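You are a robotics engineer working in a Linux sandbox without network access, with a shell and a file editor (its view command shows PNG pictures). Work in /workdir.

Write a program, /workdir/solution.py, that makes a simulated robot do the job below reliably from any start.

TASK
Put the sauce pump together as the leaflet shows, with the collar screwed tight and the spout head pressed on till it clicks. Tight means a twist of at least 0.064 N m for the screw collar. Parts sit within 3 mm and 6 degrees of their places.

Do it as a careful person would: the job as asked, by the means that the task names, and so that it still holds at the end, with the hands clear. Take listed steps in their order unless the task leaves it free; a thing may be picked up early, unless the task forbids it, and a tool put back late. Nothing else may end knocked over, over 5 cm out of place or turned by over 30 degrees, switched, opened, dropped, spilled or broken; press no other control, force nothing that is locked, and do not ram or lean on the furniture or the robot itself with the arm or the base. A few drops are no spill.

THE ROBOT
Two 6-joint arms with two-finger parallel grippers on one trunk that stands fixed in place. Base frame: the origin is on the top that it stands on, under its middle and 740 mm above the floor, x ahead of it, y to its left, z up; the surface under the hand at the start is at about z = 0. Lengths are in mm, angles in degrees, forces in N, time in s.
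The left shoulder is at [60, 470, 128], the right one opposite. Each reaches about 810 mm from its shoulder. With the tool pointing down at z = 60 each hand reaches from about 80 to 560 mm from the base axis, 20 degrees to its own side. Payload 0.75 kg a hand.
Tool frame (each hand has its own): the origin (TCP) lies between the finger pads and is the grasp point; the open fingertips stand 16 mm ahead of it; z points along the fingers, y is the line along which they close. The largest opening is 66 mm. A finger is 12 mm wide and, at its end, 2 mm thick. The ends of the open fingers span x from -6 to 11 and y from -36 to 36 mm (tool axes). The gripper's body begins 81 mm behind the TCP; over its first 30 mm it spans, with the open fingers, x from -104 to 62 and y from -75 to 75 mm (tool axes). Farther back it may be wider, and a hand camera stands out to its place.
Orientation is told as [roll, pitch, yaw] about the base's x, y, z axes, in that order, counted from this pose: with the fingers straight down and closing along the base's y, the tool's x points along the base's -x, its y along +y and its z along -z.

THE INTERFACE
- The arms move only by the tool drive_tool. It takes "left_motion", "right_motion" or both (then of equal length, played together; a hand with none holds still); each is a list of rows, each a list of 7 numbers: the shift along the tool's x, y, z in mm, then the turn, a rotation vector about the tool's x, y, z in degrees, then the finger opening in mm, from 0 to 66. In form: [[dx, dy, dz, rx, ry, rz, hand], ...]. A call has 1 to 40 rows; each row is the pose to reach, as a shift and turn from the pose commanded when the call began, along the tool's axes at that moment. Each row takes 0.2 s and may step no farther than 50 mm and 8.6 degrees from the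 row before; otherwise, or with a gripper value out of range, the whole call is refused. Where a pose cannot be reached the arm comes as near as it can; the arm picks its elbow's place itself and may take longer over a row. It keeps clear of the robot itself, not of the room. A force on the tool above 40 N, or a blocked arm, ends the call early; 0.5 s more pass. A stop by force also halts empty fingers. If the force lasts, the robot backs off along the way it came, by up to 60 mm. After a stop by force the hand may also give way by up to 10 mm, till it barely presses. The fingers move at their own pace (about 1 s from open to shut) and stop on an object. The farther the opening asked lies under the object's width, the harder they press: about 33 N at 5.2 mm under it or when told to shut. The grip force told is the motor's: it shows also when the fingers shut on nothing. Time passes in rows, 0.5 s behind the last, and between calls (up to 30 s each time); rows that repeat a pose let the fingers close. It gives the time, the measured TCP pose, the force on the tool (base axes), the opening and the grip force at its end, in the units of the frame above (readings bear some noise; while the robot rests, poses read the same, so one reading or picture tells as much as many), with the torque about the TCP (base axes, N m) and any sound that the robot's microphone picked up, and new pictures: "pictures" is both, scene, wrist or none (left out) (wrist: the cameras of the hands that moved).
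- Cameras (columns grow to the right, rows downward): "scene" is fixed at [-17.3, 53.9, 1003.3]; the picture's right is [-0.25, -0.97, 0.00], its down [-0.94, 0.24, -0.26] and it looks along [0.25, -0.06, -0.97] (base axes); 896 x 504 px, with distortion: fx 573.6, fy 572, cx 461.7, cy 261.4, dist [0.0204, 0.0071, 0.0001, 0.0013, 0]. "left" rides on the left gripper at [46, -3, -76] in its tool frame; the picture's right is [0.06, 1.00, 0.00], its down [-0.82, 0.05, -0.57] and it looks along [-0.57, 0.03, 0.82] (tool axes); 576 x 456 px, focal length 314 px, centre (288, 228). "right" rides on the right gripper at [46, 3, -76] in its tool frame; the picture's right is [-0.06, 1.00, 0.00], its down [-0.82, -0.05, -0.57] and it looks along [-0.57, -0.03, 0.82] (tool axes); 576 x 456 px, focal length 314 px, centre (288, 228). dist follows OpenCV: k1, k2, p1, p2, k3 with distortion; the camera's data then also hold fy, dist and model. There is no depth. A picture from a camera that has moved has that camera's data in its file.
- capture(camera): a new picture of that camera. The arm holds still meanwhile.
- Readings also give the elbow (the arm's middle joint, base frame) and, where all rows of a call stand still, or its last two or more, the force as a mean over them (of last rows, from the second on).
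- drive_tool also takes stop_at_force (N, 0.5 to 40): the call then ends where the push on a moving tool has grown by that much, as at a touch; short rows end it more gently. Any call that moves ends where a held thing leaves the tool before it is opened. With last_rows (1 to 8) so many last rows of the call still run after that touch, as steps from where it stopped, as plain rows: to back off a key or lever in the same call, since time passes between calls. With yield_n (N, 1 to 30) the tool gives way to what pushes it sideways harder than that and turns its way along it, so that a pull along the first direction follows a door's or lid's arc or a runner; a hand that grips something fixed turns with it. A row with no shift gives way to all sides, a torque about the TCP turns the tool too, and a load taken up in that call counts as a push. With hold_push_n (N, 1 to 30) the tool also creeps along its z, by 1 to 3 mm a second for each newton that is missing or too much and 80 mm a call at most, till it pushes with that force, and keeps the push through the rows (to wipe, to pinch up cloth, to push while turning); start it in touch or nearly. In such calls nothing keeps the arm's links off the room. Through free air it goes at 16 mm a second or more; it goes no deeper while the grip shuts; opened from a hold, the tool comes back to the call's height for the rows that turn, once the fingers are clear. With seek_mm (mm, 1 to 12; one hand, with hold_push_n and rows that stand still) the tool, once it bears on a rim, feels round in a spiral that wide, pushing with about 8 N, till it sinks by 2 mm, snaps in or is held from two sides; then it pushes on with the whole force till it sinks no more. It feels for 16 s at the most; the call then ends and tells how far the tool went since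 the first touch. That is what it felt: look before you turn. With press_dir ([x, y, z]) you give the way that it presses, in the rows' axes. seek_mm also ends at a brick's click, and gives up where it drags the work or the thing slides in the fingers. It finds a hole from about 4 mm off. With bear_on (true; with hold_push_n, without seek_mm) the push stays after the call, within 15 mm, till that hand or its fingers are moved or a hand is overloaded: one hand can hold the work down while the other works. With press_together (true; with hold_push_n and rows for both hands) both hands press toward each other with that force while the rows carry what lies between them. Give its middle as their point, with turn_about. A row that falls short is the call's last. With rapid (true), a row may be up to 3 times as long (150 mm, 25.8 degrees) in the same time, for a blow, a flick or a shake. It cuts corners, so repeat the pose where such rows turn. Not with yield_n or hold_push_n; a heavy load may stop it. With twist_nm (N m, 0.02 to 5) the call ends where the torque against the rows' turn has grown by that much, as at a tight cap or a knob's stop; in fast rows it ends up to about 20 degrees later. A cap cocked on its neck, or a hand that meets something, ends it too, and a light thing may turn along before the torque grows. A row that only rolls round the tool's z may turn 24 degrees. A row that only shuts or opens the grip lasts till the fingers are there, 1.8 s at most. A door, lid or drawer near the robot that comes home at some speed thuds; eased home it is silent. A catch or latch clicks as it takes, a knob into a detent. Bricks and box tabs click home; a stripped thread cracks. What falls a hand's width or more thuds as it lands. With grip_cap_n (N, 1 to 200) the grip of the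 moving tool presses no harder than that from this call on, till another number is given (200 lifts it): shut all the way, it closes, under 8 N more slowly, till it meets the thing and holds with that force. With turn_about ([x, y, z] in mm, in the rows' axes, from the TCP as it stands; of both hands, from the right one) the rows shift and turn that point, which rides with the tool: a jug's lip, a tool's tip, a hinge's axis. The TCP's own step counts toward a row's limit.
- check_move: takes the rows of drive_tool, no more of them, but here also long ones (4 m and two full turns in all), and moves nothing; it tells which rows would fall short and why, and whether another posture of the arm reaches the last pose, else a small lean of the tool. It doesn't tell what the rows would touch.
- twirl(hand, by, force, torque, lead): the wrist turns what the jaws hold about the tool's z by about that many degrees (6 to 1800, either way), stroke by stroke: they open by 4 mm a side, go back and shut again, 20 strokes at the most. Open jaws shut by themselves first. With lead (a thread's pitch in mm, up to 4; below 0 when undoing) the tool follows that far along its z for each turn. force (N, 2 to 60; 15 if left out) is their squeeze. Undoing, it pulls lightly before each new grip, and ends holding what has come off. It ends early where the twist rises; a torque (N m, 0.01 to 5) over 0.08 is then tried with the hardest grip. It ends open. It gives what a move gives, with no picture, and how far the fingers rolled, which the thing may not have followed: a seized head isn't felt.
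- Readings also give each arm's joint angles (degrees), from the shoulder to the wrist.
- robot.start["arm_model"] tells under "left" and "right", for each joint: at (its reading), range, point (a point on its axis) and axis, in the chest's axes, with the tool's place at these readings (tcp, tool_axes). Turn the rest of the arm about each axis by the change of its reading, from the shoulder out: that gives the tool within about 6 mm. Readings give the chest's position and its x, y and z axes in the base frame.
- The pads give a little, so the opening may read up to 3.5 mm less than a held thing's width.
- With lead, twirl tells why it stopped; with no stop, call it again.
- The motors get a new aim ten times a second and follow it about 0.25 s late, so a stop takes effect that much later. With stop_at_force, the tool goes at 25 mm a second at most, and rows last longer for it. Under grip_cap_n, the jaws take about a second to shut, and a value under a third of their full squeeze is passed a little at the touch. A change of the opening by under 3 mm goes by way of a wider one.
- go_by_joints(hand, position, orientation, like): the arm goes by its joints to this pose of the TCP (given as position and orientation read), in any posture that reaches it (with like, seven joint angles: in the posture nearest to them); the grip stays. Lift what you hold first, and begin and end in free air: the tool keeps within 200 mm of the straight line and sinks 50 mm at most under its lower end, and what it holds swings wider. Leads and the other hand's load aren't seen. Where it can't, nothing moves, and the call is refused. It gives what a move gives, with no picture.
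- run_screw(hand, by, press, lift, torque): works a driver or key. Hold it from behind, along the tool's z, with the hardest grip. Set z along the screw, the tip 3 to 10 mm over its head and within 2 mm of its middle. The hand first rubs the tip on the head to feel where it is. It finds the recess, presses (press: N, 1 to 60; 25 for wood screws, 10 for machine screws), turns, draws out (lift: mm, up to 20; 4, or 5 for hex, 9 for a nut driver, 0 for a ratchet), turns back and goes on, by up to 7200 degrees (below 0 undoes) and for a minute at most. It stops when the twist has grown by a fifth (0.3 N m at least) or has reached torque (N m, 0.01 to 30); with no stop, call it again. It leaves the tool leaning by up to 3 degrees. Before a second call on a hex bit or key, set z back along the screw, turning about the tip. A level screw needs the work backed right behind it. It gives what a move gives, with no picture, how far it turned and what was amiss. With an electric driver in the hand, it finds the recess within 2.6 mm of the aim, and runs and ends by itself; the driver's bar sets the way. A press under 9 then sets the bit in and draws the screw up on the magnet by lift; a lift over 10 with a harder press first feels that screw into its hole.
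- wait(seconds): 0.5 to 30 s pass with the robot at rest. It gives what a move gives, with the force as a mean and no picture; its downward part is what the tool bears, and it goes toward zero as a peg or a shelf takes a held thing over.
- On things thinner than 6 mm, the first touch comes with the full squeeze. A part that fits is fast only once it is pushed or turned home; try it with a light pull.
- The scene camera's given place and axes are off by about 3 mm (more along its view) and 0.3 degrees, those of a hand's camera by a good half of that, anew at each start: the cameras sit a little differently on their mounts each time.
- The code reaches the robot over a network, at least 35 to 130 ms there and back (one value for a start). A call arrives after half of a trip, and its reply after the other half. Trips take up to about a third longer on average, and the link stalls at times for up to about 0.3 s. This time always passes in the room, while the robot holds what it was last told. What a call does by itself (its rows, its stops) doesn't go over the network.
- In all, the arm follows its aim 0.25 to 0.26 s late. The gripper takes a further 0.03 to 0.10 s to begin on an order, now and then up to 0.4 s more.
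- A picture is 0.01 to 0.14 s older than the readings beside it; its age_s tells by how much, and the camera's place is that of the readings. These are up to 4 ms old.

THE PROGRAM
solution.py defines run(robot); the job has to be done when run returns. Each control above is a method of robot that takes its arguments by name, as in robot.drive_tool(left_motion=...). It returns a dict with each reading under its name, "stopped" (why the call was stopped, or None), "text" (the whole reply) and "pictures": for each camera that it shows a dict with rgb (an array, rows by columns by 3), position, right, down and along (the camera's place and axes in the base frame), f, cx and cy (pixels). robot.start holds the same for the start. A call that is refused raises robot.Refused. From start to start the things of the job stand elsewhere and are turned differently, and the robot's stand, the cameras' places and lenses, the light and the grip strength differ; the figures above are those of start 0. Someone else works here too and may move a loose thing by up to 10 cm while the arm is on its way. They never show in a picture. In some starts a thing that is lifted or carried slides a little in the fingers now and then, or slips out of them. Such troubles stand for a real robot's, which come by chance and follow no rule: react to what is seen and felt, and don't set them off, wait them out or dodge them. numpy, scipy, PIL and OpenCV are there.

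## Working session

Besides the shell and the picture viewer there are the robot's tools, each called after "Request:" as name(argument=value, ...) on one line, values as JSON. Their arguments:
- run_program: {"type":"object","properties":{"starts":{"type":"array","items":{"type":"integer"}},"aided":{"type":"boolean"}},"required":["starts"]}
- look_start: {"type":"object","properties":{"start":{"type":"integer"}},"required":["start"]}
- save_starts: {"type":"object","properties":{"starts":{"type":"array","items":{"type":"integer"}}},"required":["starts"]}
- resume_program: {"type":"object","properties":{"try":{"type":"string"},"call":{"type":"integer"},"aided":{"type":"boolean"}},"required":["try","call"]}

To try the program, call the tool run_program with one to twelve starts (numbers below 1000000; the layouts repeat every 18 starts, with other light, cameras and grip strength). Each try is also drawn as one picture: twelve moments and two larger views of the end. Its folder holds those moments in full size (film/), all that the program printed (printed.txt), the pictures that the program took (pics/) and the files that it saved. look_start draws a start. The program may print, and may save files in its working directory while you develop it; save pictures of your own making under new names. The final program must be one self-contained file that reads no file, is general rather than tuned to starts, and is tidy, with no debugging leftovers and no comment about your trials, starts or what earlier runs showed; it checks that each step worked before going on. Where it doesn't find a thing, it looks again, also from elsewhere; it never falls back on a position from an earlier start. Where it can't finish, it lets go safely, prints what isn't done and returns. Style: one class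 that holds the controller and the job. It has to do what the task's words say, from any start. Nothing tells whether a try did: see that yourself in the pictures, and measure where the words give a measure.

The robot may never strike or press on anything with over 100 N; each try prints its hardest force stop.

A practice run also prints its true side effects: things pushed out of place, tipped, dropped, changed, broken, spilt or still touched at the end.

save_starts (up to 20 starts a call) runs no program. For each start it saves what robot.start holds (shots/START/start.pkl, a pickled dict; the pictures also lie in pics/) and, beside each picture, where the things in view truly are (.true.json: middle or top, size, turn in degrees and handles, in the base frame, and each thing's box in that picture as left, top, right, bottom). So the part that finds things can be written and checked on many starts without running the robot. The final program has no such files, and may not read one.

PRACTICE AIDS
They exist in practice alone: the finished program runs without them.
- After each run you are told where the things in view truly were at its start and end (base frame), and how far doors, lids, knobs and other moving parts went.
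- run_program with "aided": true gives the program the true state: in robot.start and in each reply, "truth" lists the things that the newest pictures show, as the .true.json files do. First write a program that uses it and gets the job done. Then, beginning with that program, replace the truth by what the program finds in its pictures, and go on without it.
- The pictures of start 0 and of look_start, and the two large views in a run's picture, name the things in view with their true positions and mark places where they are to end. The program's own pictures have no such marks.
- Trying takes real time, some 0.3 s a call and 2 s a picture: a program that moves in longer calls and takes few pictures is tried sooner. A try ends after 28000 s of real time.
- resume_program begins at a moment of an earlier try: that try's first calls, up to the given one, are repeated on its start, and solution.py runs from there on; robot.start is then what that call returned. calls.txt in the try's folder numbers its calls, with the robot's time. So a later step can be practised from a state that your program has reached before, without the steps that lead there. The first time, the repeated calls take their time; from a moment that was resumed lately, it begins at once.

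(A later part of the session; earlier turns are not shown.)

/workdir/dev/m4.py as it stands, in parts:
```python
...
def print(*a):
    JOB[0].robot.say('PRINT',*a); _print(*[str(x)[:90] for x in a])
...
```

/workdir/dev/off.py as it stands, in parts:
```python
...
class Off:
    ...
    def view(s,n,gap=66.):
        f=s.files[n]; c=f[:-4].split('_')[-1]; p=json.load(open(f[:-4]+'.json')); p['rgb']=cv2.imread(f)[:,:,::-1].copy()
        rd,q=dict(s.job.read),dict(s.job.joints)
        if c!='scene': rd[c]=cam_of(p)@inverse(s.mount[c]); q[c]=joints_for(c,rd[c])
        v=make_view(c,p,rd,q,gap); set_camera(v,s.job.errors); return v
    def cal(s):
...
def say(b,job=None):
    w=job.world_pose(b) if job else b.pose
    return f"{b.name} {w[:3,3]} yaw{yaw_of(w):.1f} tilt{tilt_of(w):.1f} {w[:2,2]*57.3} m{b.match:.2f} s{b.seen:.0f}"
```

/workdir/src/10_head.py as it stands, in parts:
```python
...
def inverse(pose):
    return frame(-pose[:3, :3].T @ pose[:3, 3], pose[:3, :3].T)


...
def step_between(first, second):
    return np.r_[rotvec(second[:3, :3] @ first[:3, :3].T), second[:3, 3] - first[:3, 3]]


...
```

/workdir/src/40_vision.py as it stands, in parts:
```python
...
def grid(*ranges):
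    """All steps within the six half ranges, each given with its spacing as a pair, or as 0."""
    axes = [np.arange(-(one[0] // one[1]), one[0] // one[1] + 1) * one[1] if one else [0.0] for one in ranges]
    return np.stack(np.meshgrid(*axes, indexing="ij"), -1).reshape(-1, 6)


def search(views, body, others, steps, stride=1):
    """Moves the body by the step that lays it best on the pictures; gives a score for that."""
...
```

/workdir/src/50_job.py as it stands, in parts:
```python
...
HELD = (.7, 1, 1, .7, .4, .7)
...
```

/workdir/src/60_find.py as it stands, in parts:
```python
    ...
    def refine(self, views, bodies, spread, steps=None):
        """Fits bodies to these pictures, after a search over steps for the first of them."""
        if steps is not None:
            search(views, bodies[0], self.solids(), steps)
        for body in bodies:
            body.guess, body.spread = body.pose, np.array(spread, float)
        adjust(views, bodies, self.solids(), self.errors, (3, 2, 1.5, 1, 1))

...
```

```bash
cd /workdir; cat src/40_vision.py; cat dev/build.sh dev/m4.py dev/res.py dev/drop.py
```

```text
# ---------------------------------------------------------------- pictures

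# One finger at no opening, in tool axes: tip, tip, root, carriage, carriage, back.
FINGER = np.array([[8.83, 0, 16.05], [-1.5, 0, 16.1], [-28.15, 7.1, -60], [-2, 70, -70], [21, 48, -38], [21, 24, -37],
                   [15.85, 22.45, -25]])


def project(view, points):
    """Columns and rows of points in a view, and their depths."""
    local = (points - view.camera[:3, 3]) @ view.camera[:3, :3]
    return local[..., :2] / np.maximum(local[..., 2:], 1.0) * view.focal + view.centre, local[..., 2]


def sample(image, places, method=cv2.INTER_LINEAR):
    """The image's values at a two-dimensional array of places."""
    return cv2.remap(image, places.astype(np.float32), None, method)


def make_view(name, picture, read, joints, gap):
    """A picture without distortion, with the part of it that the fingers leave free."""
    rgb, centre = np.asarray(picture["rgb"], np.uint8), np.array([picture["cx"], picture["cy"]]) - .5
    view = Record(name=name, focal=picture["f"], centre=centre, read=read, joints=joints, gap=gap, maps=None,
                  jitter=np.zeros(6), fingers=None)
    free = np.full(rgb.shape[:2], 255, np.uint8)
    if name == "scene":
        lens = [np.array([[view.focal, 0, centre[0]], [0, fy, centre[1]], [0, 0, 1]])
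                for fy in (picture.get("fy", view.focal), view.focal)]
        rgb, free = (cv2.undistort(image, lens[0], np.asarray(picture.get("dist", np.zeros(5)), float), None, lens[1])
                     for image in (rgb, free))
        axes = Rotation.from_matrix(np.array([picture[key] for key in ("right", "down", "along")]).T).as_matrix()
        view.given = frame(picture["position"], axes)
    else:
        view.camera = MOUNT[name]
        fingers = [(FINGER + Y * gap / 2) * [1, side, 1] for side in (1, -1)]
        for corners in fingers:
            cv2.fillPoly(free, [project(view, corners)[0].round().astype(np.int32)], 0)
        view.fingers = shape(*(line(*np.array(ends)[::side], FROM_DARK, step=1.5)
                               for side, (tip, heel, root, *_, back) in zip((1, -1), fingers)
                               for ends in ((tip, heel), (heel, .6 * heel + .4 * root), (.6 * tip + .4 * back, tip))))
    view.rgb = rgb
    view.free = cv2.erode(free, np.ones((5, 5) if name == "scene" else (15, 15), np.uint8), borderValue=255) > 250
    view.free[:2] = view.free[-2:] = view.free[:, :2] = view.free[:, -2:] = False
    return view


def in_sight(view, places):
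    columns, rows = (np.clip(places[..., k] + .5, 0, view.free.shape[1 - k] - 1).astype(int) for k in (0, 1))
    return view.free[rows, columns]


def set_camera(view, errors):
    """Works out where the tools and the camera truly were when the picture was taken."""
    view.tools, view.twists = {}, {}
    for hand in SIDE:
        motion, view.twists[hand] = arm_error(hand, view.joints[hand], errors[hand])
        view.tools[hand] = motion @ view.read[hand]
    if view.name == "scene":
        view.camera = nudged(view.given, errors["scene"])
    else:
        view.camera = view.tools[view.name] @ nudged(MOUNT[view.name], errors[view.name][MOUNT_ERRORS])
    view.camera = nudged(view.camera, view.jitter)


def place_in(view, body):
    """A body's pose in the base frame; that of a held body is kept in its hand's frame."""
    return view.tools[body.hand] @ body.pose if body.hand else body.pose


def seen_edges(view, body, others=(), pose=None):
    """A body's edges in the base frame that nothing known hides, with their places and normals in the picture."""
    pose, eye = place_in(view, body) if pose is None else pose, view.camera[:3, 3]
    near_eye = carry(inverse(pose), eye)
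    rows = outline(body.shape, near_eye)
    rows = rows[(rows[:, 10] > 0) | ~hidden(body.shape, rows[:, :3], near_eye)]
    rows[:, :3], rows[:, 3:6] = carry(pose, rows[:, :3]), rows[:, 3:6] @ pose[:3, :3].T
    for other in others:
        if other is not body and len(rows):
            back = inverse(place_in(view, other))
            rows = rows[~hidden(other.shape, carry(back, rows[:, :3]), carry(back, eye))]
    places, depths = project(view, rows[:, :3])
    along = project(view, rows[:, :3] + rows[:, 3:6])[0] - places
    rows[:, 9] *= np.minimum(1.0, length(along) * 1.2) * (depths > 20)
    return rows, places, unit(along)[:, ::-1] * [-1, 1]


def edge_profiles(view, body, others, reach):
    """The edges in the picture across each of a body's own, and how these move with a twist of the body."""
    rows, places, normals = seen_edges(view, body, others)
    if body.shape is not view.fingers:
        keep = in_sight(view, places) & (rows[:, 9] > 0) & (rows[:, 10] == 0)
        rows, places, normals = rows[keep], places[keep], normals[keep]
    if len(rows) < 4:
        return None
    offsets = np.arange(-reach - 2, reach + 3)
    across = places[:, None] + normals[:, None] * offsets[:, None]
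    aside = normals[:, None, ::-1] * [1, -1]
    left, middle, right = (sample(view.rgb, across + aside * step, cv2.INTER_CUBIC).astype(np.float32)
                           for step in (-1.2, 0, 1.2))
    colours = (left + middle + right) / 3
    change, crossing = colours[:, 2:] - colours[:, :-2], length(right - left)[:, 1:-1]
    tones = rows[:, None, 6:9]
    contrast = np.where(tones.any(2), (change * tones).sum(2), length(change))
    before, peak, after = contrast[:, :-2], contrast[:, 1:-1], contrast[:, 2:]
    found = offsets[2:-2] + ((after - before) / (2 * np.maximum(2 * peak - before - after, 1e-3))).clip(-.5, .5)
    clear = (peak - .5 * crossing[:, 1:-1]).clip(0) / (colours[:, 2:-2].mean(2) + 60)
    strength = clear ** 2 / (clear ** 2 + .12 ** 2) * (peak > before) * (peak >= after)
    if body.shape is not view.fingers:
        strength *= in_sight(view, across[:, 2:-2])
    depth = (rows[:, :3] - view.camera[:3, 3]) @ view.camera[:3, 2]
    slope = np.c_[normals * view.focal, -((places - view.centre) * normals).sum(1)] / depth[:, None]
    slope = slope @ view.camera[:3, :3].T
    return Record(found=found, strength=strength, weight=rows[:, 9], places=places, normals=normals,
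                  slopes=np.c_[np.radians(np.cross(rows[:, :3], slope)), slope])


def pull(profile, moved, width):
    """How far each edge is drawn by the picture's edges within about width pixels, and how surely."""
    gaps = profile.found - moved[:, None]
    shares = profile.strength / (1 + (gaps / width) ** 2) ** 2
    total = shares.sum(1)
    return (shares * gaps).sum(1) / (total + 1e-9), profile.weight * total / (total + .3)


def twists_about(origin, axes):
    """Twists about the base's origin for turns about these axes through origin and shifts along them."""
    return np.hstack([joint_twists(axes.T, origin, np.zeros(3)), np.vstack([np.zeros((3, 3)), axes])])


def adjust(views, bodies, others, errors, widths, calibrate=False):
    """Moves the bodies, and if asked the errors of arms and cameras, till the outlines lie on the pictures' edges.

    Each body is held to its guess by its spread.  Each picture's camera may be a little off by itself.
    """
    spreads = [body.spread for body in bodies] + [JITTER] * len(views)
    names = list(errors) if calibrate else []
    spreads += [SCENE_SPREAD if name == "scene" else ERROR_SPREAD for name in names]
    ends = np.cumsum([0] + [len(spread) for spread in spreads])
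    slots = [slice(*ends[k:k + 2]) for k in range(len(spreads))]
    view_slots, error_slots = slots[len(bodies):], dict(zip(names, slots[len(bodies) + len(views):]))
    prior = np.concatenate(spreads) ** -2.0
    for width in widths:
        terms = []
        for view, view_slot in zip(views, view_slots):
            eye = view.camera[:3, 3]
            fingers = [Record(shape=view.fingers, hand=view.name, pose=np.eye(4))] * (calibrate and bool(view.fingers))
            for body, slot in zip(bodies + fingers, slots[:len(bodies)] + [None]):
                profile = edge_profiles(view, body, others if slot else (), int(2.5 * width + 2))
                if profile is None:
                    continue
                links = np.zeros((6, ends[-1]))
                links[:, view_slot] = -twists_about(eye, np.eye(3)) * (body.hand != view.name)
                if slot:
                    axes = view.tools[body.hand][:3, :3] if body.hand else np.eye(3)
                    links[:, slot] = twists_about(place_in(view, body)[:3, 3], axes)
                if calibrate and view.name == "scene":
                    links[:, error_slots["scene"]] = -twists_about(eye, np.eye(3))
                elif calibrate:
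                    mount = twists_about(eye, view.tools[view.name][:3, :3])
                    links[:, error_slots[view.name]] = -np.c_[view.twists[view.name] * (not body.hand), mount]
                used = links.any(0).nonzero()[0]
                terms.append((profile, used, profile.slopes @ links[:, used], body))
        strayed = np.concatenate([step_between(body.guess, body.pose) for body in bodies]
                                 + [view.jitter for view in views] + [errors[name] for name in names])
        step = np.zeros(ends[-1])
        for _ in range(4):
            stiffness, force = np.diag(prior), -prior * (strayed + step)
            for profile, used, slopes, _body in terms:
                gaps, sureness = pull(profile, slopes @ step[used], width)
                weights = sureness * min(1.0, 60 / profile.weight.sum()) / max(width, 1.0) ** 2 * 2
                stiffness[np.ix_(used, used)] += slopes.T @ (slopes * weights[:, None])
                force[used] += slopes.T @ (weights * gaps)
            step += 1.4 * np.linalg.solve(stiffness, force)
        for body, slot in zip(bodies, slots):
            body.pose = nudged(body.pose, step[slot])
        for name in names:
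            errors[name] = errors[name] + step[error_slots[name]]
        for view, slot in zip(views, view_slots):
            view.jitter = view.jitter + step[slot]
            set_camera(view, errors)
    doubt = np.sqrt(np.diag(np.linalg.inv(stiffness)))
    for body, slot in zip(bodies, slots):
        mine = [(pull(profile, slopes @ step[used], 1.0)[1].sum(), profile.weight.sum())
                for profile, used, slopes, owner in terms if owner is body]
        matched, body.seen = np.sum(mine, 0) if mine else (0.0, 0.0)
        body.match, body.doubt = matched / (body.seen + 3), doubt[slot]


def colour_maps(image):
    """How surely each pixel is red, green, grey (against the wood's tint), and as plain as table or tray."""
    r, g, b = np.moveaxis(image + 5, 2, 0)
    wood = (r > 1.08 * g) & (r < 1.4 * g) & (g > 1.12 * b) & (g > 90)
    bluer = b / r - (np.median((b / r)[wood]) if wood.sum() > 2000 else .66)
    red, green, grey = np.clip([(r / g - 1.35) / .3, np.minimum(.92 - r / g, .94 - b / g) / .06,
                                np.minimum(r / g - .84, bluer - .04) / .06], 0, 1)
    return [red, green, grey, 1 - np.maximum(red, grey)]


def edge_maps(view):
    """For eight directions, how clear an edge of that direction lies near each pixel; then the colour maps."""
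    if view.maps is None:
        image = cv2.GaussianBlur(view.rgb.astype(np.float32), (0, 0), .7)
        right, down = (cv2.Sobel(image, cv2.CV_32F, *order, scale=.25) for order in ((1, 0), (0, 1)))
        xx, xy, yy = ((first * second).sum(2) for first, second in ((right, right), (right, down), (down, down)))
        power = (xx + yy) / (cv2.blur(image.mean(2), (5, 5)) + 60) ** 2
        clear, double = power / (power + .15 ** 2) * view.free, np.arctan2(2 * xy, xx - yy)
        maps = [clear * np.cos(double - k * np.pi / 4).clip(0) for k in range(8)]
        maps = [cv2.GaussianBlur(cv2.dilate(one.astype(np.float32), np.ones((2, 2))), (0, 0), .8) for one in maps]
        view.maps = (255 * np.array(maps + colour_maps(image)) * view.free).astype(np.uint8)
    return view.maps


def sweep(view, rows, normals, origin, steps):
    """For each small step of these edges about origin, the weight that finds an edge and the weight in sight."""
    if not len(rows):
        return np.zeros((2, len(steps)))
    local, arm = carry(inverse(view.camera), rows[:, :3]), rows[:, :3] - origin
    moves = np.concatenate([np.radians(np.cross(np.eye(3)[:, None], arm)), np.eye(3)[:, None] + 0 * arm])
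    moves = np.moveaxis(moves @ view.camera[:3, :3], 2, 0).astype(np.float32)
    x, y, z = steps.astype(np.float32) @ moves + local.T[:, None].astype(np.float32)
    scale, (height, width) = view.focal / np.maximum(z, 1), view.free.shape
    pixels = ((y * scale + view.centre[1] + .5).clip(0, height - 1).astype(np.int32) * width
              + (x * scale + view.centre[0] + .5).clip(0, width - 1).astype(np.int32))
    bins = np.round(np.arctan2(normals[:, 1], normals[:, 0]) / np.pi * 8).astype(np.int32) % 8
    bins = np.maximum(bins, rows[:, 10].astype(np.int32))
    weight = rows[:, 9].astype(np.float32)
    return np.array([edge_maps(view).take(pixels + bins * height * width) @ weight / 255,
                     view.free.take(pixels) @ weight])


def grid(*ranges):
    """All steps within the six half ranges, each given with its spacing as a pair, or as 0."""
    axes = [np.arange(-(one[0] // one[1]), one[0] // one[1] + 1) * one[1] if one else [0.0] for one in ranges]
    return np.stack(np.meshgrid(*axes, indexing="ij"), -1).reshape(-1, 6)


def search(views, body, others, steps, stride=1):
    """Moves the body by the step that lays it best on the pictures; gives a score for that."""
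    found, seen = total = np.zeros((2, len(steps)))
    for view in views:
        origin, axes = place_in(view, body)[:3, 3], view.tools[body.hand][:3, :3] if body.hand else np.eye(3)
        place, depth = project(view, origin)
        if depth > 20 and (abs(place - view.centre) < view.centre + 100 * view.focal / depth).all():
            rows, _, normals = seen_edges(view, body, others)
            moves = (steps.reshape(-1, 3) @ axes.T).reshape(-1, 6)
            total += stride * sweep(view, rows[::stride], normals[::stride], origin, moves)
    scores = (found - .3 * seen) / np.sqrt(seen + 30)
    body.pose = nudged(body.pose, steps[scores.argmax()])
    return scores.max()


def search_from(poses, views, body, others, steps, stride=1):
    """Searches from each of these poses and leaves the body where it lies best; gives the score there."""
    tries = []
    for pose in poses:
        body.pose = pose
        tries.append((search(views, body, others, steps, stride), body.pose))
    score, body.pose = max(tries, key=lambda one: one[0])
    return score


def colours_seen(views, body, others):
    """For each colour, the weight of a body's marked points that show it, and the weight of those in sight."""
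    total = np.full((4, 2), .1)
    for view in views:
        rows, _, normals = seen_edges(view, body, others)
        for colour in set(rows[:, 10]) - {0}:
            chosen = rows[:, 10] == colour
            total[int(colour) - RED] += sweep(view, rows[chosen], normals[chosen], 0, np.zeros((1, 6)))[:, 0]
    return total.T


def shades(view, pose, height, *radii):
    """The picture's brightness round circles about a pose's axis, one row for each."""
    points = np.multiply.outer(radii, ring(8, 0)[:, :3] / 8) + height * Z
    return sample(view.rgb, project(view, carry(pose, points))[0]).mean(2)


def shows_inside(view, barrel, name):
    """Whether a picture down the barrel shows the ball's glint, or the spring's top coil round its dark core."""
    wall, flange, core = (np.median(shades(view, barrel, *circles)) for circles in ((100, 12), (86, 20), (63, 5, 6, 7)))
    glint = np.percentile(shades(view, barrel, 16, 1, 2, 3, 4, 5), 96)
    coil = np.median(shades(view, barrel, 63, 9, 10, 11, 12, 13).max(0))
    if name == "ball":
        return glint > 1.6 * wall
    return coil > max(3 * core, .6 * glint) and wall < .8 * max(flange, coil)


def best_turn(view, bodies, others):
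    """The turn of the camera that lays these bodies best on its picture, and the weight of edges then found."""
    rows, places, normals = (np.concatenate(one) for one in zip(*(seen_edges(view, body, others) for body in bodies)))
    near = (rows[:, 9] > .4) & (rows[:, 10] == 0) & (abs(places - view.centre) < view.centre + 40).all(1)
    steps = grid((7, .5), (7, .5), (6, 1.5), 0, 0, 0)
    steps[:, :3] = steps[:, :3] @ view.camera[:3, :3].T
    found, seen = sweep(view, rows[near], normals[near], view.camera[:3, 3], steps)
    best = np.argmax(found - .15 * seen)
    return -steps[best], found[best]


def rough_errors(views, bodies, others):
    """A first estimate of an arm's errors, from how far each of its pictures looks aside."""
    slopes, offsets = [], []
    for view in views:
        turn, found = best_turn(view, bodies, others)
        if found > 25:
            eye, axes = view.camera[:3, 3], view.camera[:3, :3]
            twists = np.c_[view.twists[view.name], twists_about(eye, np.eye(3)) @ turn]
            ahead = np.radians(np.cross(twists[:3].T, eye + 250 * axes[:, 2])).T + twists[3:]
            seen = np.vstack([3 * axes[:, 2] @ twists[:3], axes[:, :2].T @ ahead])
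            slopes.append(seen[:, :-1])
            offsets.append(seen[:, -1])
    errors, weights = np.zeros(len(ERROR_SPREAD)), np.ones(len(slopes))
    for _ in range(10 * bool(slopes)):
        stiffness = np.einsum("n,nij,nik->jk", weights, slopes, slopes) + np.diag(9 / ERROR_SPREAD[:14] ** 2)
        errors[:14] = np.linalg.solve(stiffness, np.einsum("n,nij,ni->j", weights, slopes, offsets))
        weights = 1 / (1 + (length(np.array(slopes) @ errors[:14] - offsets) / 5) ** 2)
    return errors


JITTER = np.array([.08, .08, .08, .4, .4, .4])
SCENE_SPREAD = np.array([.3, .3, .3, 3, 3, 4])


#!/bin/bash
cd /workdir
if [ -z "$1" ]; then cat src/[1-9]*.py > solution.py; else cat src/[1-8]*.py dev/wrap.py "$@" > solution.py; fi
python -c "compile(open('solution.py').read(),'s','exec')"
python dev/names.py
def tr(job,n):
    t=job.robot.truth.get(n)
    return f"{n}:{t['centre']} z{t['foot_top_z']} yaw{t['yaw']} tilt{t['tilt']}" if t else n+':?'
def feel(job,h): return f"F{np.array(job.reply[h+'_ft_force'])} gap{job.gap(h)}"
def traced(name,after):
    f=getattr(PumpJob,name)
    def g(self,*a,**k):
        t=time.process_time(); r=f(self,*a,**k); self.dt=time.process_time()-t; after(self,r,*a,**k); return r
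    setattr(PumpJob,name,g)
_refine=PumpJob.refine
def refine(self,views,bodies,spread,steps=None):
    old=[b.pose for b in bodies]; _refine(self,views,bodies,spread,steps); who=sys._getframe(1).f_code.co_name
    if who=='scan' or not views: return
    for b,o in zip(bodies,old):
        w=self.world_pose(b); self.robot.say(' ',who,b.name,'by',step_between(o,b.pose).round(1),'m%.2f s%.0f'%(b.match,b.seen),'at',w[:3,3].round(1),'yaw%.0f tilt%.1f'%(yaw_of(w),tilt_of(w)),('in %s'%b.pose[:3,3].round(1)) if b.hand else '',tr(self,b.name))
    for k,v in enumerate(views[-2:] if who=='is_seated' else views[-1:]): snap(self,v,bodies,who+'_'+bodies[0].name+'ab'[k])
PumpJob.refine=refine
def brief(b): return f"{middle_of(b).round().astype(int)} y{yaw_of(b.pose):.0f} t{tilt_of(b.pose):.0f} m{b.match:.2f} s{b.seen:.0f}"
traced('scan',lambda s,r,V,n,*a: s.robot.say('scan',n,len(V),'t%.0f'%s.dt,*[brief(b)+' |' for b in r[:2]],tr(s,n)))
traced('find_lean',lambda s,r,V,b: s.robot.say('lean',b.name,brief(b),'->',brief(r),'t%.0f'%s.dt))
traced('plan',lambda s,r,p,g,l,h: hasattr(p,'shape') and s.robot.say('plan',p.name,'none' if r is None else f'{r.hand} {r.cost:.1f} {r.spare} {s.joints_to(r.hand,p.pose@r.grasp)} {r.goal[:3,3].round()}','t%.1f'%s.dt))
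_ease=PumpJob.ease_down
def ease(s,p,g,a,b,rims=()):
    mv=s.steer; log=[]
    def move(*x,**k):
        mv(*x,**k); log.append((s.reply[p.hand+'_ft_force'][2],*(rot(-Z*yaw_of(s.tool(p.hand)))@(s.world_pose(p)[:3,3]-g[:3,3]))))
    s.steer=move
    try: r=_ease(s,p,g,a,b,rims)
    finally: del s.steer
    log=np.array(log); s.robot.say('ease',p.name,'SET' if not rims else 'HOME' if r<b+3.5 else 'TOUCH','h%.1f'%r,'off',log[:,1:3].mean(0).round(1),log[:,1:3].std(0).round(1),'last',log[-1,1:3].round(1),'Fz',*['%.0f'%f for f in log[:,0]])
    return r
PumpJob.ease_down=ease
traced('sight_square',lambda s,r,p: s.robot.say('square err %.1f'%wrap(yaw_of(p.pose)-s.robot.truth.get('barrel',{}).get('yaw',0),90),'lid err %.1f'%wrap(yaw_of(s.things['lid'].pose)-s.robot.truth.get('lid',{}).get('yaw',0),90)))
traced('press_home',lambda s,r,p,g: s.robot.say('press_home',s.heard,(s.world_pose(p)-g)[:3,3].round(1),feel(s,p.hand)))
_stroke=PumpJob.stroke
def stroke(s,h,c,*a):
    mv=s.steer; log=[]
    def move(*x,**k):
        mv(*x,**k); log.append((s.reply[h+'_moment'][2],*(s.tool(h)-c.pose)[:3,3],s.gap(h)))
    s.steer=move
    try: r=_stroke(s,h,c,*a)
    finally: del s.steer
    log=np.array(log); s.robot.say('stroke',a[1:],r,'xyz',log[:,1:4].min(0).round(1),log[:,1:4].max(0).round(1),'gap',log[1,4],'M',*['%.0f'%(100*f) for f in log[:,0]]); return r
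PumpJob.stroke=stroke
traced('wiggle',lambda s,r,p,g,h: s.robot.say('wiggle',p.name,'from %.1f to %.1f'%(h,r),'turn %.1f'%wrap(yaw_of(s.world_pose(p))-yaw_of(g)),feel(s,p.hand)))
traced('plan_meeting',lambda s,r,p: s.robot.say('meeting',r and (r.cost,r.meeting[:3,3],s.joints_to(p.hand,r.meeting@inverse(p.pose)),s.joints_to(OTHER[p.hand],r.meeting@r.grasp)),'t%.1f'%s.dt))
traced('screw_on',lambda s,r,*a,**k: s.robot.say('screw_on',s.tight,k))
traced('pinch',lambda s,r,p,pl: s.robot.say('pinch',p.name,'gap',s.gap(pl.hand)))
traced('press_again',lambda s,r,p: s.robot.say('press_again',s.heard))
def peeked(s,v,*a):
    snap(s,v,[],'peek%d'%len(s.built)); f=lambda *a: shades(v,s.things['barrel'].pose,*a)
    s.robot.say('peek',len(s.built),'wall %.0f flange %.0f glint %.0f ring %.0f core %.0f'%(np.median(f(100,12)),np.median(f(86.4,20)),np.percentile(f(16,1,2,3,4,5),96),np.median(f(63,9,10,11,12,13).max(0)),np.median(f(63,5,6,7))))
traced('peek',peeked)
traced('face_label',lambda s,r,*a: s.robot.say('label: jar yaw %.0f'%yaw_of(s.things['jar'].pose),tr(s,'jar')))
traced('calibrate',lambda s,r,V: s.robot.say('cal',len(V),'t%.1f'%s.dt,*[(n,step_between(b.guess,b.pose)[2:5].round(1),round(b.match,2)) for n,b in s.things.items() if n in LARGE]))
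traced('get_to_know_table',lambda s,r: checkpoint(s,'cal'))
traced('fit',lambda s,r,n: (s.robot.say('DONE',tr(s,n),s.heard),checkpoint(s,n)))
_print=print; JOB=[]
def print(*a):
    JOB[0].robot.say('PRINT',*a); _print(*[str(x)[:90] for x in a])
def safe(f):
    def run(robot):
        job=PumpJob(Spy(robot)); JOB[:]=[job]
        try: f(job)
        except Exception: job.robot.say(traceback.format_exc()); _print(traceback.format_exc()[-300:])
    return run
ATTEMPTS=5
def resume(job):
    t=job.robot.start['time_s']; p=job.robot.start['left_position']+job.robot.start['right_position']
    best=[]
    for f in glob.glob('/workdir/runs/0[2-9]*/ck_*.pkl'):
        r=pickle.load(open(f,'rb'))[0]['reply']
        best.append((length(np.subtract(p,r['left_position']+r['right_position'])),f))
    job.robot.say('RESUME',min(best)); restore(job,min(best)[1])
@safe
def run(job):
    if job.robot.start['time_s']<1: return job.work()
    resume(job)
    for n in FITS:
        if n not in job.built and (not job.keep_trying(job.fit,n) or n==globals().get('UNTIL')): break
_drive=PumpJob.drive
def drive_(s,hand,commands,*a,**k):
    if not hasattr(s,'to_drop'):
        s.rng=np.random.default_rng(int(abs(10*sum(s.robot.start['left_position'])))+SEED); s.to_drop=list(s.rng.choice(DROP_FROM,DROPS,replace=False)); s.robot.say('TO DROP',*s.to_drop)
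    p=s.held(hand)
    if p and p.name in s.to_drop and len(commands)>9 and sys._getframe(2).f_code.co_name=='go_over' and (p.name!='head' or tilt_of(p.stood)<45):
        s.to_drop.remove(p.name); n=s.rng.integers(2,len(commands)-3)
        _drive(s,hand,commands[:n]); s.robot.say('FORCED',p.name,s.world_pose(p)[:3,3].round()); s.opening[hand]=min(66.,p.width+10); _drive(s,hand,commands[n:n+3]); s.goal[hand]=s.joints[hand]
        raise RuntimeError('forced drop of the '+p.name)
    return _drive(s,hand,commands,*a,**k)
PumpJob.drive=drive_
_kt=PumpJob.keep_trying
def kt(s,step,*a):
    r=_kt(s,step,*a)
    if not r and a and a[0]=='ball':
        s.robot.say('PRINT pretend',a[0]); s.built.append(a[0]); s.things[a[0]].pose=s.seat(a[0],0); s.things[a[0]].hand=None; return True
    return r
PumpJob.keep_trying=kt
_lu=PumpJob.line_up
def lu(s,p,t):
    if not hasattr(s,'jar_at'): s.jar_at=s.rng.choice(list(FITS)+['none']*7); s.robot.say('JAR AT',s.jar_at)
    if p.name==s.jar_at:
        s.jar_at='done'; j=s.things['jar'].pose; by=rot(Z*s.rng.uniform(0,360))@X*s.rng.uniform(25,70); M=nudged(j,np.r_[0,0,s.rng.uniform(-25,25),by])@inverse(j)
        for n in s.built: s.things[n].pose=M@s.things[n].pose
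        s.robot.say('FORCED jar belief',by.round())
    return _lu(s,p,t)
PumpJob.line_up=lu
SEED,DROPS,DROP_FROM=1,2,list(FITS)
```

```bash
cd /workdir; ls runs/031_start0 | head -20; grep -h "sight_pump jar" runs/0[23]*/log*.txt 2>/dev/null | wc -l; grep -h "sight_pump jar" runs/02[5-9]*/log*.txt runs/030*/log*.txt | cut -c1-150 | head -90
```

```text
calls.txt
ck_ball.pkl
ck_barrel.pkl
ck_cal.pkl
ck_collar.pkl
ck_head.pkl
ck_lid.pkl
ck_plunger.pkl
ck_spring.pkl
dev.txt
film
film.png
log.pkl
ov
pics
printed.txt
solution.py
0grep: runs/02[5-9]*/log*.txt: No such file or directory
grep: runs/030*/log*.txt: No such file or directory
```

```bash
cd /workdir; python - <<'E'
import glob,re,numpy as np
np.set_printoptions(precision=1,suppress=True)
rows=[]
for f in sorted(glob.glob('runs/0[23]*/dev.txt')):
    L=open(f).read().split('\n'); got=[];first=None
    for i,l in enumerate(L):
        if 'FORCED jar' in l and not any('DONE lid' in x for x in L[:i]): got=None;break
        m=re.search(r'sight_pump jar by \[(.*?)\] m(\S+) s(\S+)',l)
        if m: got.append((np.array(m.group(1).split(),float),float(m.group(2)),float(m.group(3))))
        if 'ease lid' in l and 'SET' not in l: first=l.split('ease lid')[1][:12]; break
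    if got: print(f.split('/')[1],*[f"{g[0][2:]} m{g[1]} s{g[2]:.0f}" for g in got[:2]],first)
E
```

```text
025_start0 [-0.8 -0.   1.2  0.2] m0.55 s57 [ 0.1 -0.2 -0.1  0.1] m0.55 s57  FREE h-5.9 
025_start1 [-0.2  0.1 -0.9 -0.4] m0.43 s62 [ 0.4 -0.4 -0.3 -0.3] m0.43 s63  FREE h-5.6 
025_start2 [-0.2  1.8 -1.1  0.1] m0.61 s70 [ 0.  -0.1  0.1  0.1] m0.61 s70  FREE h-6.0 
025_start4 [-0.1  1.4  0.2  0.2] m0.61 s70 [ 0.  -0.3  0.3  0.2] m0.62 s69  FREE h-6.0 
025_start5 [-0.1  1.6  0.   0. ] m0.62 s71 [ 0.  -0.1  0.1  0. ] m0.62 s71  FREE h-5.1 
025_start6 [ 0.1  0.7  0.6 -0.3] m0.55 s57 [-0.3  0.3  0.4 -0.1] m0.47 s66  FREE h-5.1 
025_start7 [-0.   0.5 -1.3 -0.3] m0.38 s53 [ 0.5 -0.8 -0.9 -0.4] m0.38 s53  FREE h-6.7 
025_start8 [-0.   0.6 -0.  -0.1] m0.56 s51 [-0. -0. -0. -0.] m0.47 s62  FREE h-5.0 
025_start9 [-0.6  0.2  0.2  0.5] m0.58 s55 [-0.1 -0.3  0.4  0.3] m0.58 s55  FREE h-5.7 
027_start0 [-0.3 -0.5  0.6  0.2] m0.55 s55 [-0.1  0.   0.1  0.1] m0.55 s55  HOME h0.3 o
027_start11 [-1.   1.1  0.6  0.1] m0.52 s57 [ 0.1 -0.3  0.1  0. ] m0.52 s58  HOME h0.6 o
027_start12 [ 0.4  0.1 -0.1  0.6] m0.53 s57 [-0.4 -0.1  1.   0.5] m0.52 s58  HOME h-0.7 
027_start15 [-0.3  1.1  0.3  0.3] m0.56 s55 [-0.   0.1 -0.1  0. ] m0.47 s66  HOME h0.4 o
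027_start16 [0.2 0.2 1.  0.4] m0.43 s60 [0.1 0.  0.4 0.2] m0.43 s61  HOME h-0.2 
027_start17 [-0.1 -0.3 -0.6  0.1] m0.61 s73 [ 0.  -0.1 -0.   0. ] m0.62 s73  HOME h0.1 o
027_start6 [-0.2  0.8  0.7 -0.2] m0.54 s55 [ 0.3  0.3 -0.3 -0.2] m0.54 s55  HOME h0.9 o
027_start9 [-0.  -0.6  0.4  0.3] m0.57 s70 [ 0.  -0.1  0.1  0.1] m0.57 s70  HOME h-0.6 
028_start12 [0.1 0.4 0.8 0.5] m0.57 s84 [ 0.1 -0.4  0.5  0.4] m0.57 s84  HOME h-0.5 
028_start16 [ 0.2 -0.2 -0.5 -0.2] m0.42 s63 [-0.   0.1 -0.1 -0.1] m0.36 s75  HOME h0.8 o
028_start6 [ 0.2  0.6  0.1 -0.3] m0.56 s68 [ 0.   0.2 -0.  -0.1] m0.51 s75  HOME h0.9 o
029_start11 [-0.1  0.5  0.7  0.1] m0.56 s59 [-0.1  0.1  0.2  0.1] m0.56 s59  HOME h0.4 o
029_start13 [ 0.   0.3 -0.5  0.2] m0.51 s71 [ 0.  -0.4 -0.2  0.2] m0.51 s71  HOME h0.4 o
030_start1 [ 0.3 -0.1  0.9  0.2] m0.44 s59 [ 0.1 -0.1  0.1  0.1] m0.44 s59  HOME h0.2 o
030_start10 [ 0.   0.1 -0.8 -0.2] m0.5 s58 [ 0.  -0.  -0.1 -0.1] m0.5 s58  HOME h1.2 o
030_start13 [0.1 0.1 0.5 0.4] m0.52 s63 [ 0.1 -0.2  0.1  0.1] m0.52 s63  HOME h0.1 o
030_start15 [ 0.2 -0.3 -0.1 -0. ] m0.54 s52 [0.  0.  0.1 0. ] m0.54 s52  HOME h0.6 o
030_start2 [-0.1  1.3 -0.7  0.1] m0.63 s66 [0.  0.  0.1 0.1] m0.62 s67  HOME h0.6 o
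030_start20 [-0.1  1.5 -0.1  0.1] m0.68 s67 [ 0.  -0.1  0.1  0.1] m0.68 s67  HOME h0.5 o
030_start3 [ 0.  -0.6  0.4  0.2] m0.53 s73 [ 0.  -0.1 -0.   0.1] m0.53 s73  HOME h0.4 o
030_start4 [-0.1  1.1 -0.1  0.2] m0.6 s72 [ 0.  -0.1  0.2  0.1] m0.6 s72  HOME h-0.2 
030_start5 [-0.   0.3  0.5 -0.5] m0.51 s55 [-0.   0.6  0.1 -0.3] m0.53 s55  HOME h1.1 o
030_start8 [-0.2  1.4  0.1  0. ] m0.57 s55 [ 0.   0.1  0.  -0. ] m0.57 s55  HOME h0.4 o
030_start9 [-0.4 -0.2  1.2  0.6] m0.57 s52 [-0.1 -0.3  0.3  0.3] m0.57 s52  HOME h-1.3 
031_start0 [-0.  -0.2  0.5  0.3] m0.56 s68 [ 0.  -0.   0.1  0.1] m0.56 s68  HOME h0.2 o
031_start14 [-0.1  0.8 -0.3 -0. ] m0.48 s55 [ 0.  -0.1 -0.4 -0.2] m0.48 s55  HOME h0.7 o
031_start16 [-0.5  1.1 -0.4 -0.5] m0.45 s55 [-0.2  0.1 -0.3 -0.2] m0.45 s55  HOME h1.0 o
031_start17 [ 0.  -0.  -0.1  0. ] m0.62 s71 [ 0.  -0.1  0.3  0.1] m0.62 s71  HOME h0.1 o
031_start2 [-0.2  2.2 -1.2  0.1] m0.63 s69 [ 0. -0.  0.  0.] m0.63 s69  HOME h0.4 o
031_start28 [ 0.1  0.1 -0.5  0.2] m0.52 s74 [ 0.  -0.4 -0.3  0.3] m0.52 s74  HOME h0.3 o
031_start31 [-1.1  0.3 -2.4  0.2] m0.46 s62 [-0.6  0.7 -0.4 -0.1] m0.47 s62  HOME h0.6 o
031_start4 [-0.1  1.3  0.   0.1] m0.61 s71 [ 0.  -0.1  0.2  0.1] m0.62 s71  HOME h0.1 o
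031_start5 [-0.1  1.8  0.1  0. ] m0.62 s70 [ 0.  -0.1  0.1  0. ] m0.62 s70  HOME h0.4 o
031_start7 [-0.6  0.9 -0.9 -0.1] m0.4 s55 [0.  0.1 0.4 0.1] m0.4 s55  HOME h0.2 o
031_start9 [-0.8  0.3  0.6  0.5] m0.57 s55 [ 0.1 -0.2  0.   0.2] m0.57 s55  HOME h-1.1 
```

```bash
cd /workdir; export OMP_NUM_THREADS=1; cat dev/fl.py | head -30; sed -n 1,200p runs/032_start104/calls.txt | cut -c1-110 | sed -n 38,75p; ls runs/032_start104/pics | grep png | head -40 | tr '\n' ' '
```

```text
# helpers: a job at a logged moment, with views from the log
import glob, os, pickle, sys, time
exec(open('/workdir/dev/lib.py').read())
exec(compile(''.join(open(f).read() for f in sorted(glob.glob('/workdir/src/[5-8]*.py'))),'job','exec'))
_L={}
def log_of(run):
    if run not in _L: _L[run]=loadlog(run,False)
    return _L[run]
def job_at(run,n):
    D='/workdir/runs/'+run; cks=[(int(l.split()[0]),l.split()[2]) for l in open(D+'/dev.txt') if l.split()[1:2]==['CHECKPOINT']]
    ck=[c for k,c in cks if k<=n][-1]; d,t=pickle.load(open(f'{D}/ck_{ck}.pkl','rb'))
    job=PumpJob.__new__(PumpJob); job.__dict__.update(d)
    for b in (*job.things.values(),*job.fixtures.values()): b.shape=SHAPES[b.name]
    job.note([e for e in log_of(run)[:n+1] if 'left_position' in e][-1]); return job
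def views_at(run,n,k,job):
    out=[]
    for e in [e for e in log_of(run)[:n+1] if e['pictures']][-k:]:
        c,p=list(e['pictures'].items())[0]; p['rgb']=cv2.imdecode(np.frombuffer(p['png'],np.uint8),1)[:,:,::-1].copy()
        r=[x for x in log_of(run)[:e['n']+1] if 'left_position' in x][-1]
        out.append(view_of({**r,'pictures':e['pictures']},c,job.errors))
    return out
def brief(b): return f"{middle_of(b).round().astype(int)} ax{heading(b.pose[:3,2]):.0f} t{tilt_of(b.pose):.0f} m{b.match:.2f} s{b.seen:.0f}"
38 88.9 s drive_tool
39 91.7 s drive_tool
40 91.7 s capture
41 126.9 s drive_tool
42 127.7 s drive_tool
43 131.6 s drive_tool
44 132.3 s drive_tool
45 138.0 s drive_tool
46 138.8 s drive_tool
47 143.9 s drive_tool
48 144.6 s drive_tool
49 146.9 s drive_tool
50 149.1 s drive_tool
51 149.9 s drive_tool
52 152.1 s drive_tool
53 153.5 s drive_tool
54 154.3 s drive_tool
55 156.0 s drive_tool
56 157.8 s drive_tool
57 158.6 s drive_tool
58 163.4 s drive_tool
59 165.6 s drive_tool
60 167.7 s drive_tool
61 168.5 s drive_tool
62 171.8 s drive_tool
63 172.5 s drive_tool
64 174.8 s drive_tool
65 177.0 s drive_tool
66 177.9 s drive_tool
67 178.9 s drive_tool
68 179.9 s drive_tool
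69 180.9 s drive_tool
70 181.8 s drive_tool
71 182.8 s drive_tool
72 183.8 s drive_tool
73 184.8 s drive_tool
74 185.7 s drive_tool
75 186.7 s drive_tool
000_left.png 000_right.png 000_scene.png 004_left.png 007_left.png 009_left.png 012_left.png 015_left.png 018_left.png 020_left.png 023_left.png 026_left.png 030_right.png 033_right.png 035_right.png 038_right.png 040_right.png 043_right.png 046_right.png 049_right.png 051_right.png 054_scene.png 057_left.png 059_left.png 062_left.png 064_left.png 068_left.png 071_left.png 075_left.png 080_left.png 082_left.png 104_left.png 106_left.png 111_left.png 113_left.png 115_left.png 118_left.png 122_left.png 126_left.png 129_left.png 
```

```bash
cd /workdir; export OMP_NUM_THREADS=1; cat > /tmp/t1.py <<'E'
exec(open('/workdir/dev/off.py').read())
o=Off('032_start104'); job=o.cal()
print(say(job.things['jar']))
lid=job.things['lid']
v=o.view(64,48.6); lid.pose=inverse(v.tools['left'])@lid.pose; lid.hand='left'; lid.width=49.6
v=o.view(68,48.6); job.refine([v],[lid],HELD); print(say(lid))
jar=job.things['jar']; p0=jar.pose
for spread,steps in (((.3,.3,2,3,3,1),grid(0,0,(4,2),(8,1),(8,1),0)),((.1,.1,1,1.2,1.2,.3),None)):
    V=[]; jar.pose=p0
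    for n in (71,75):
        V.append(o.view(n,48.6)); b=jar.pose
        job.refine(V,[jar],spread,steps); print(n,step_between(b,jar.pose),jar.match,jar.seen)
E
python /tmp/t1.py
```

```text
jar [262.4  99.1  -0.2] yaw85.0 tilt0.1 [ 0.1 -0. ] m0.58 s1543
lid [ 7.2  2.9 79.5] yaw0.2 tilt177.6 [-1.8 -1.6] m0.21 s170
71 [ 0. -0. -4. -8. -8.  0.] 0.0 0.0
75 [ 0. -0. -4. -8. -8.  0.] 0.0 0.0
71 [0. 0. 0. 0. 0. 0.] 0.0 0.0
75 [0. 0. 0. 0. 0. 0.] 0.0 0.0
```

```bash
cd /workdir; export OMP_NUM_THREADS=1; cat > /tmp/t1.py <<'E'
exec(open('/workdir/dev/off.py').read())
o=Off('032_start104'); job=o.cal()
print(say(job.things['jar']))
lid=job.things['lid']
for n in (57,59,62,64,68,71,75,80,82): print(n,o.view(n).tools['left'][:3,3])
v=o.view(71,48.6); lid.pose=inverse(v.tools['left'])@lid.pose; lid.hand='left'; lid.width=49.6
v=o.view(75,48.6); job.refine([v],[lid],HELD); print(say(lid))
jar=job.things['jar']; p0=jar.pose
for spread,steps in (((.3,.3,2,3,3,1),grid(0,0,(4,2),(8,1),(8,1),0)),((.1,.1,1,1.2,1.2,.3),None)):
    V=[]; jar.pose=p0
    for n in (80,82):
        V.append(o.view(n,48.6)); b=jar.pose
        job.refine(V,[jar],spread,steps); print(n,step_between(b,jar.pose),jar.match,jar.seen)
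E
python /tmp/t1.py
```

```text
jar [262.4  99.1  -0.2] yaw85.0 tilt0.1 [ 0.1 -0. ] m0.58 s1543
57 [367.8 180.8 186.2]
59 [243.9 230.9 186.9]
62 [128.9 101.4 183.9]
64 [277.6 334.   84.3]
68 [273.2 335.4  56.8]
71 [273.9 335.5  35.3]
75 [272.3 334.   66.9]
80 [274.9 236.1 163.6]
82 [261.8  99.7 130. ]
lid [ 3.7  0.1 31.1] yaw0.2 tilt179.9 [-0.1 -0. ] m0.59 s142
80 [-0.2  0.  -0.2 -0.3  4.   1.3] 0.5820770469923895 55.57775653853668
82 [-0.1  0.  -0.   0.1  0.8  0.6] 0.597198934090165 55.71238340597
80 [-0.   0.  -0.2 -0.3  1.9  0.2] 0.5237955222276051 55.30169945274649
82 [-0.   0.   0.  -0.1  1.   0.2] 0.5448584059417413 55.42053374322875
```

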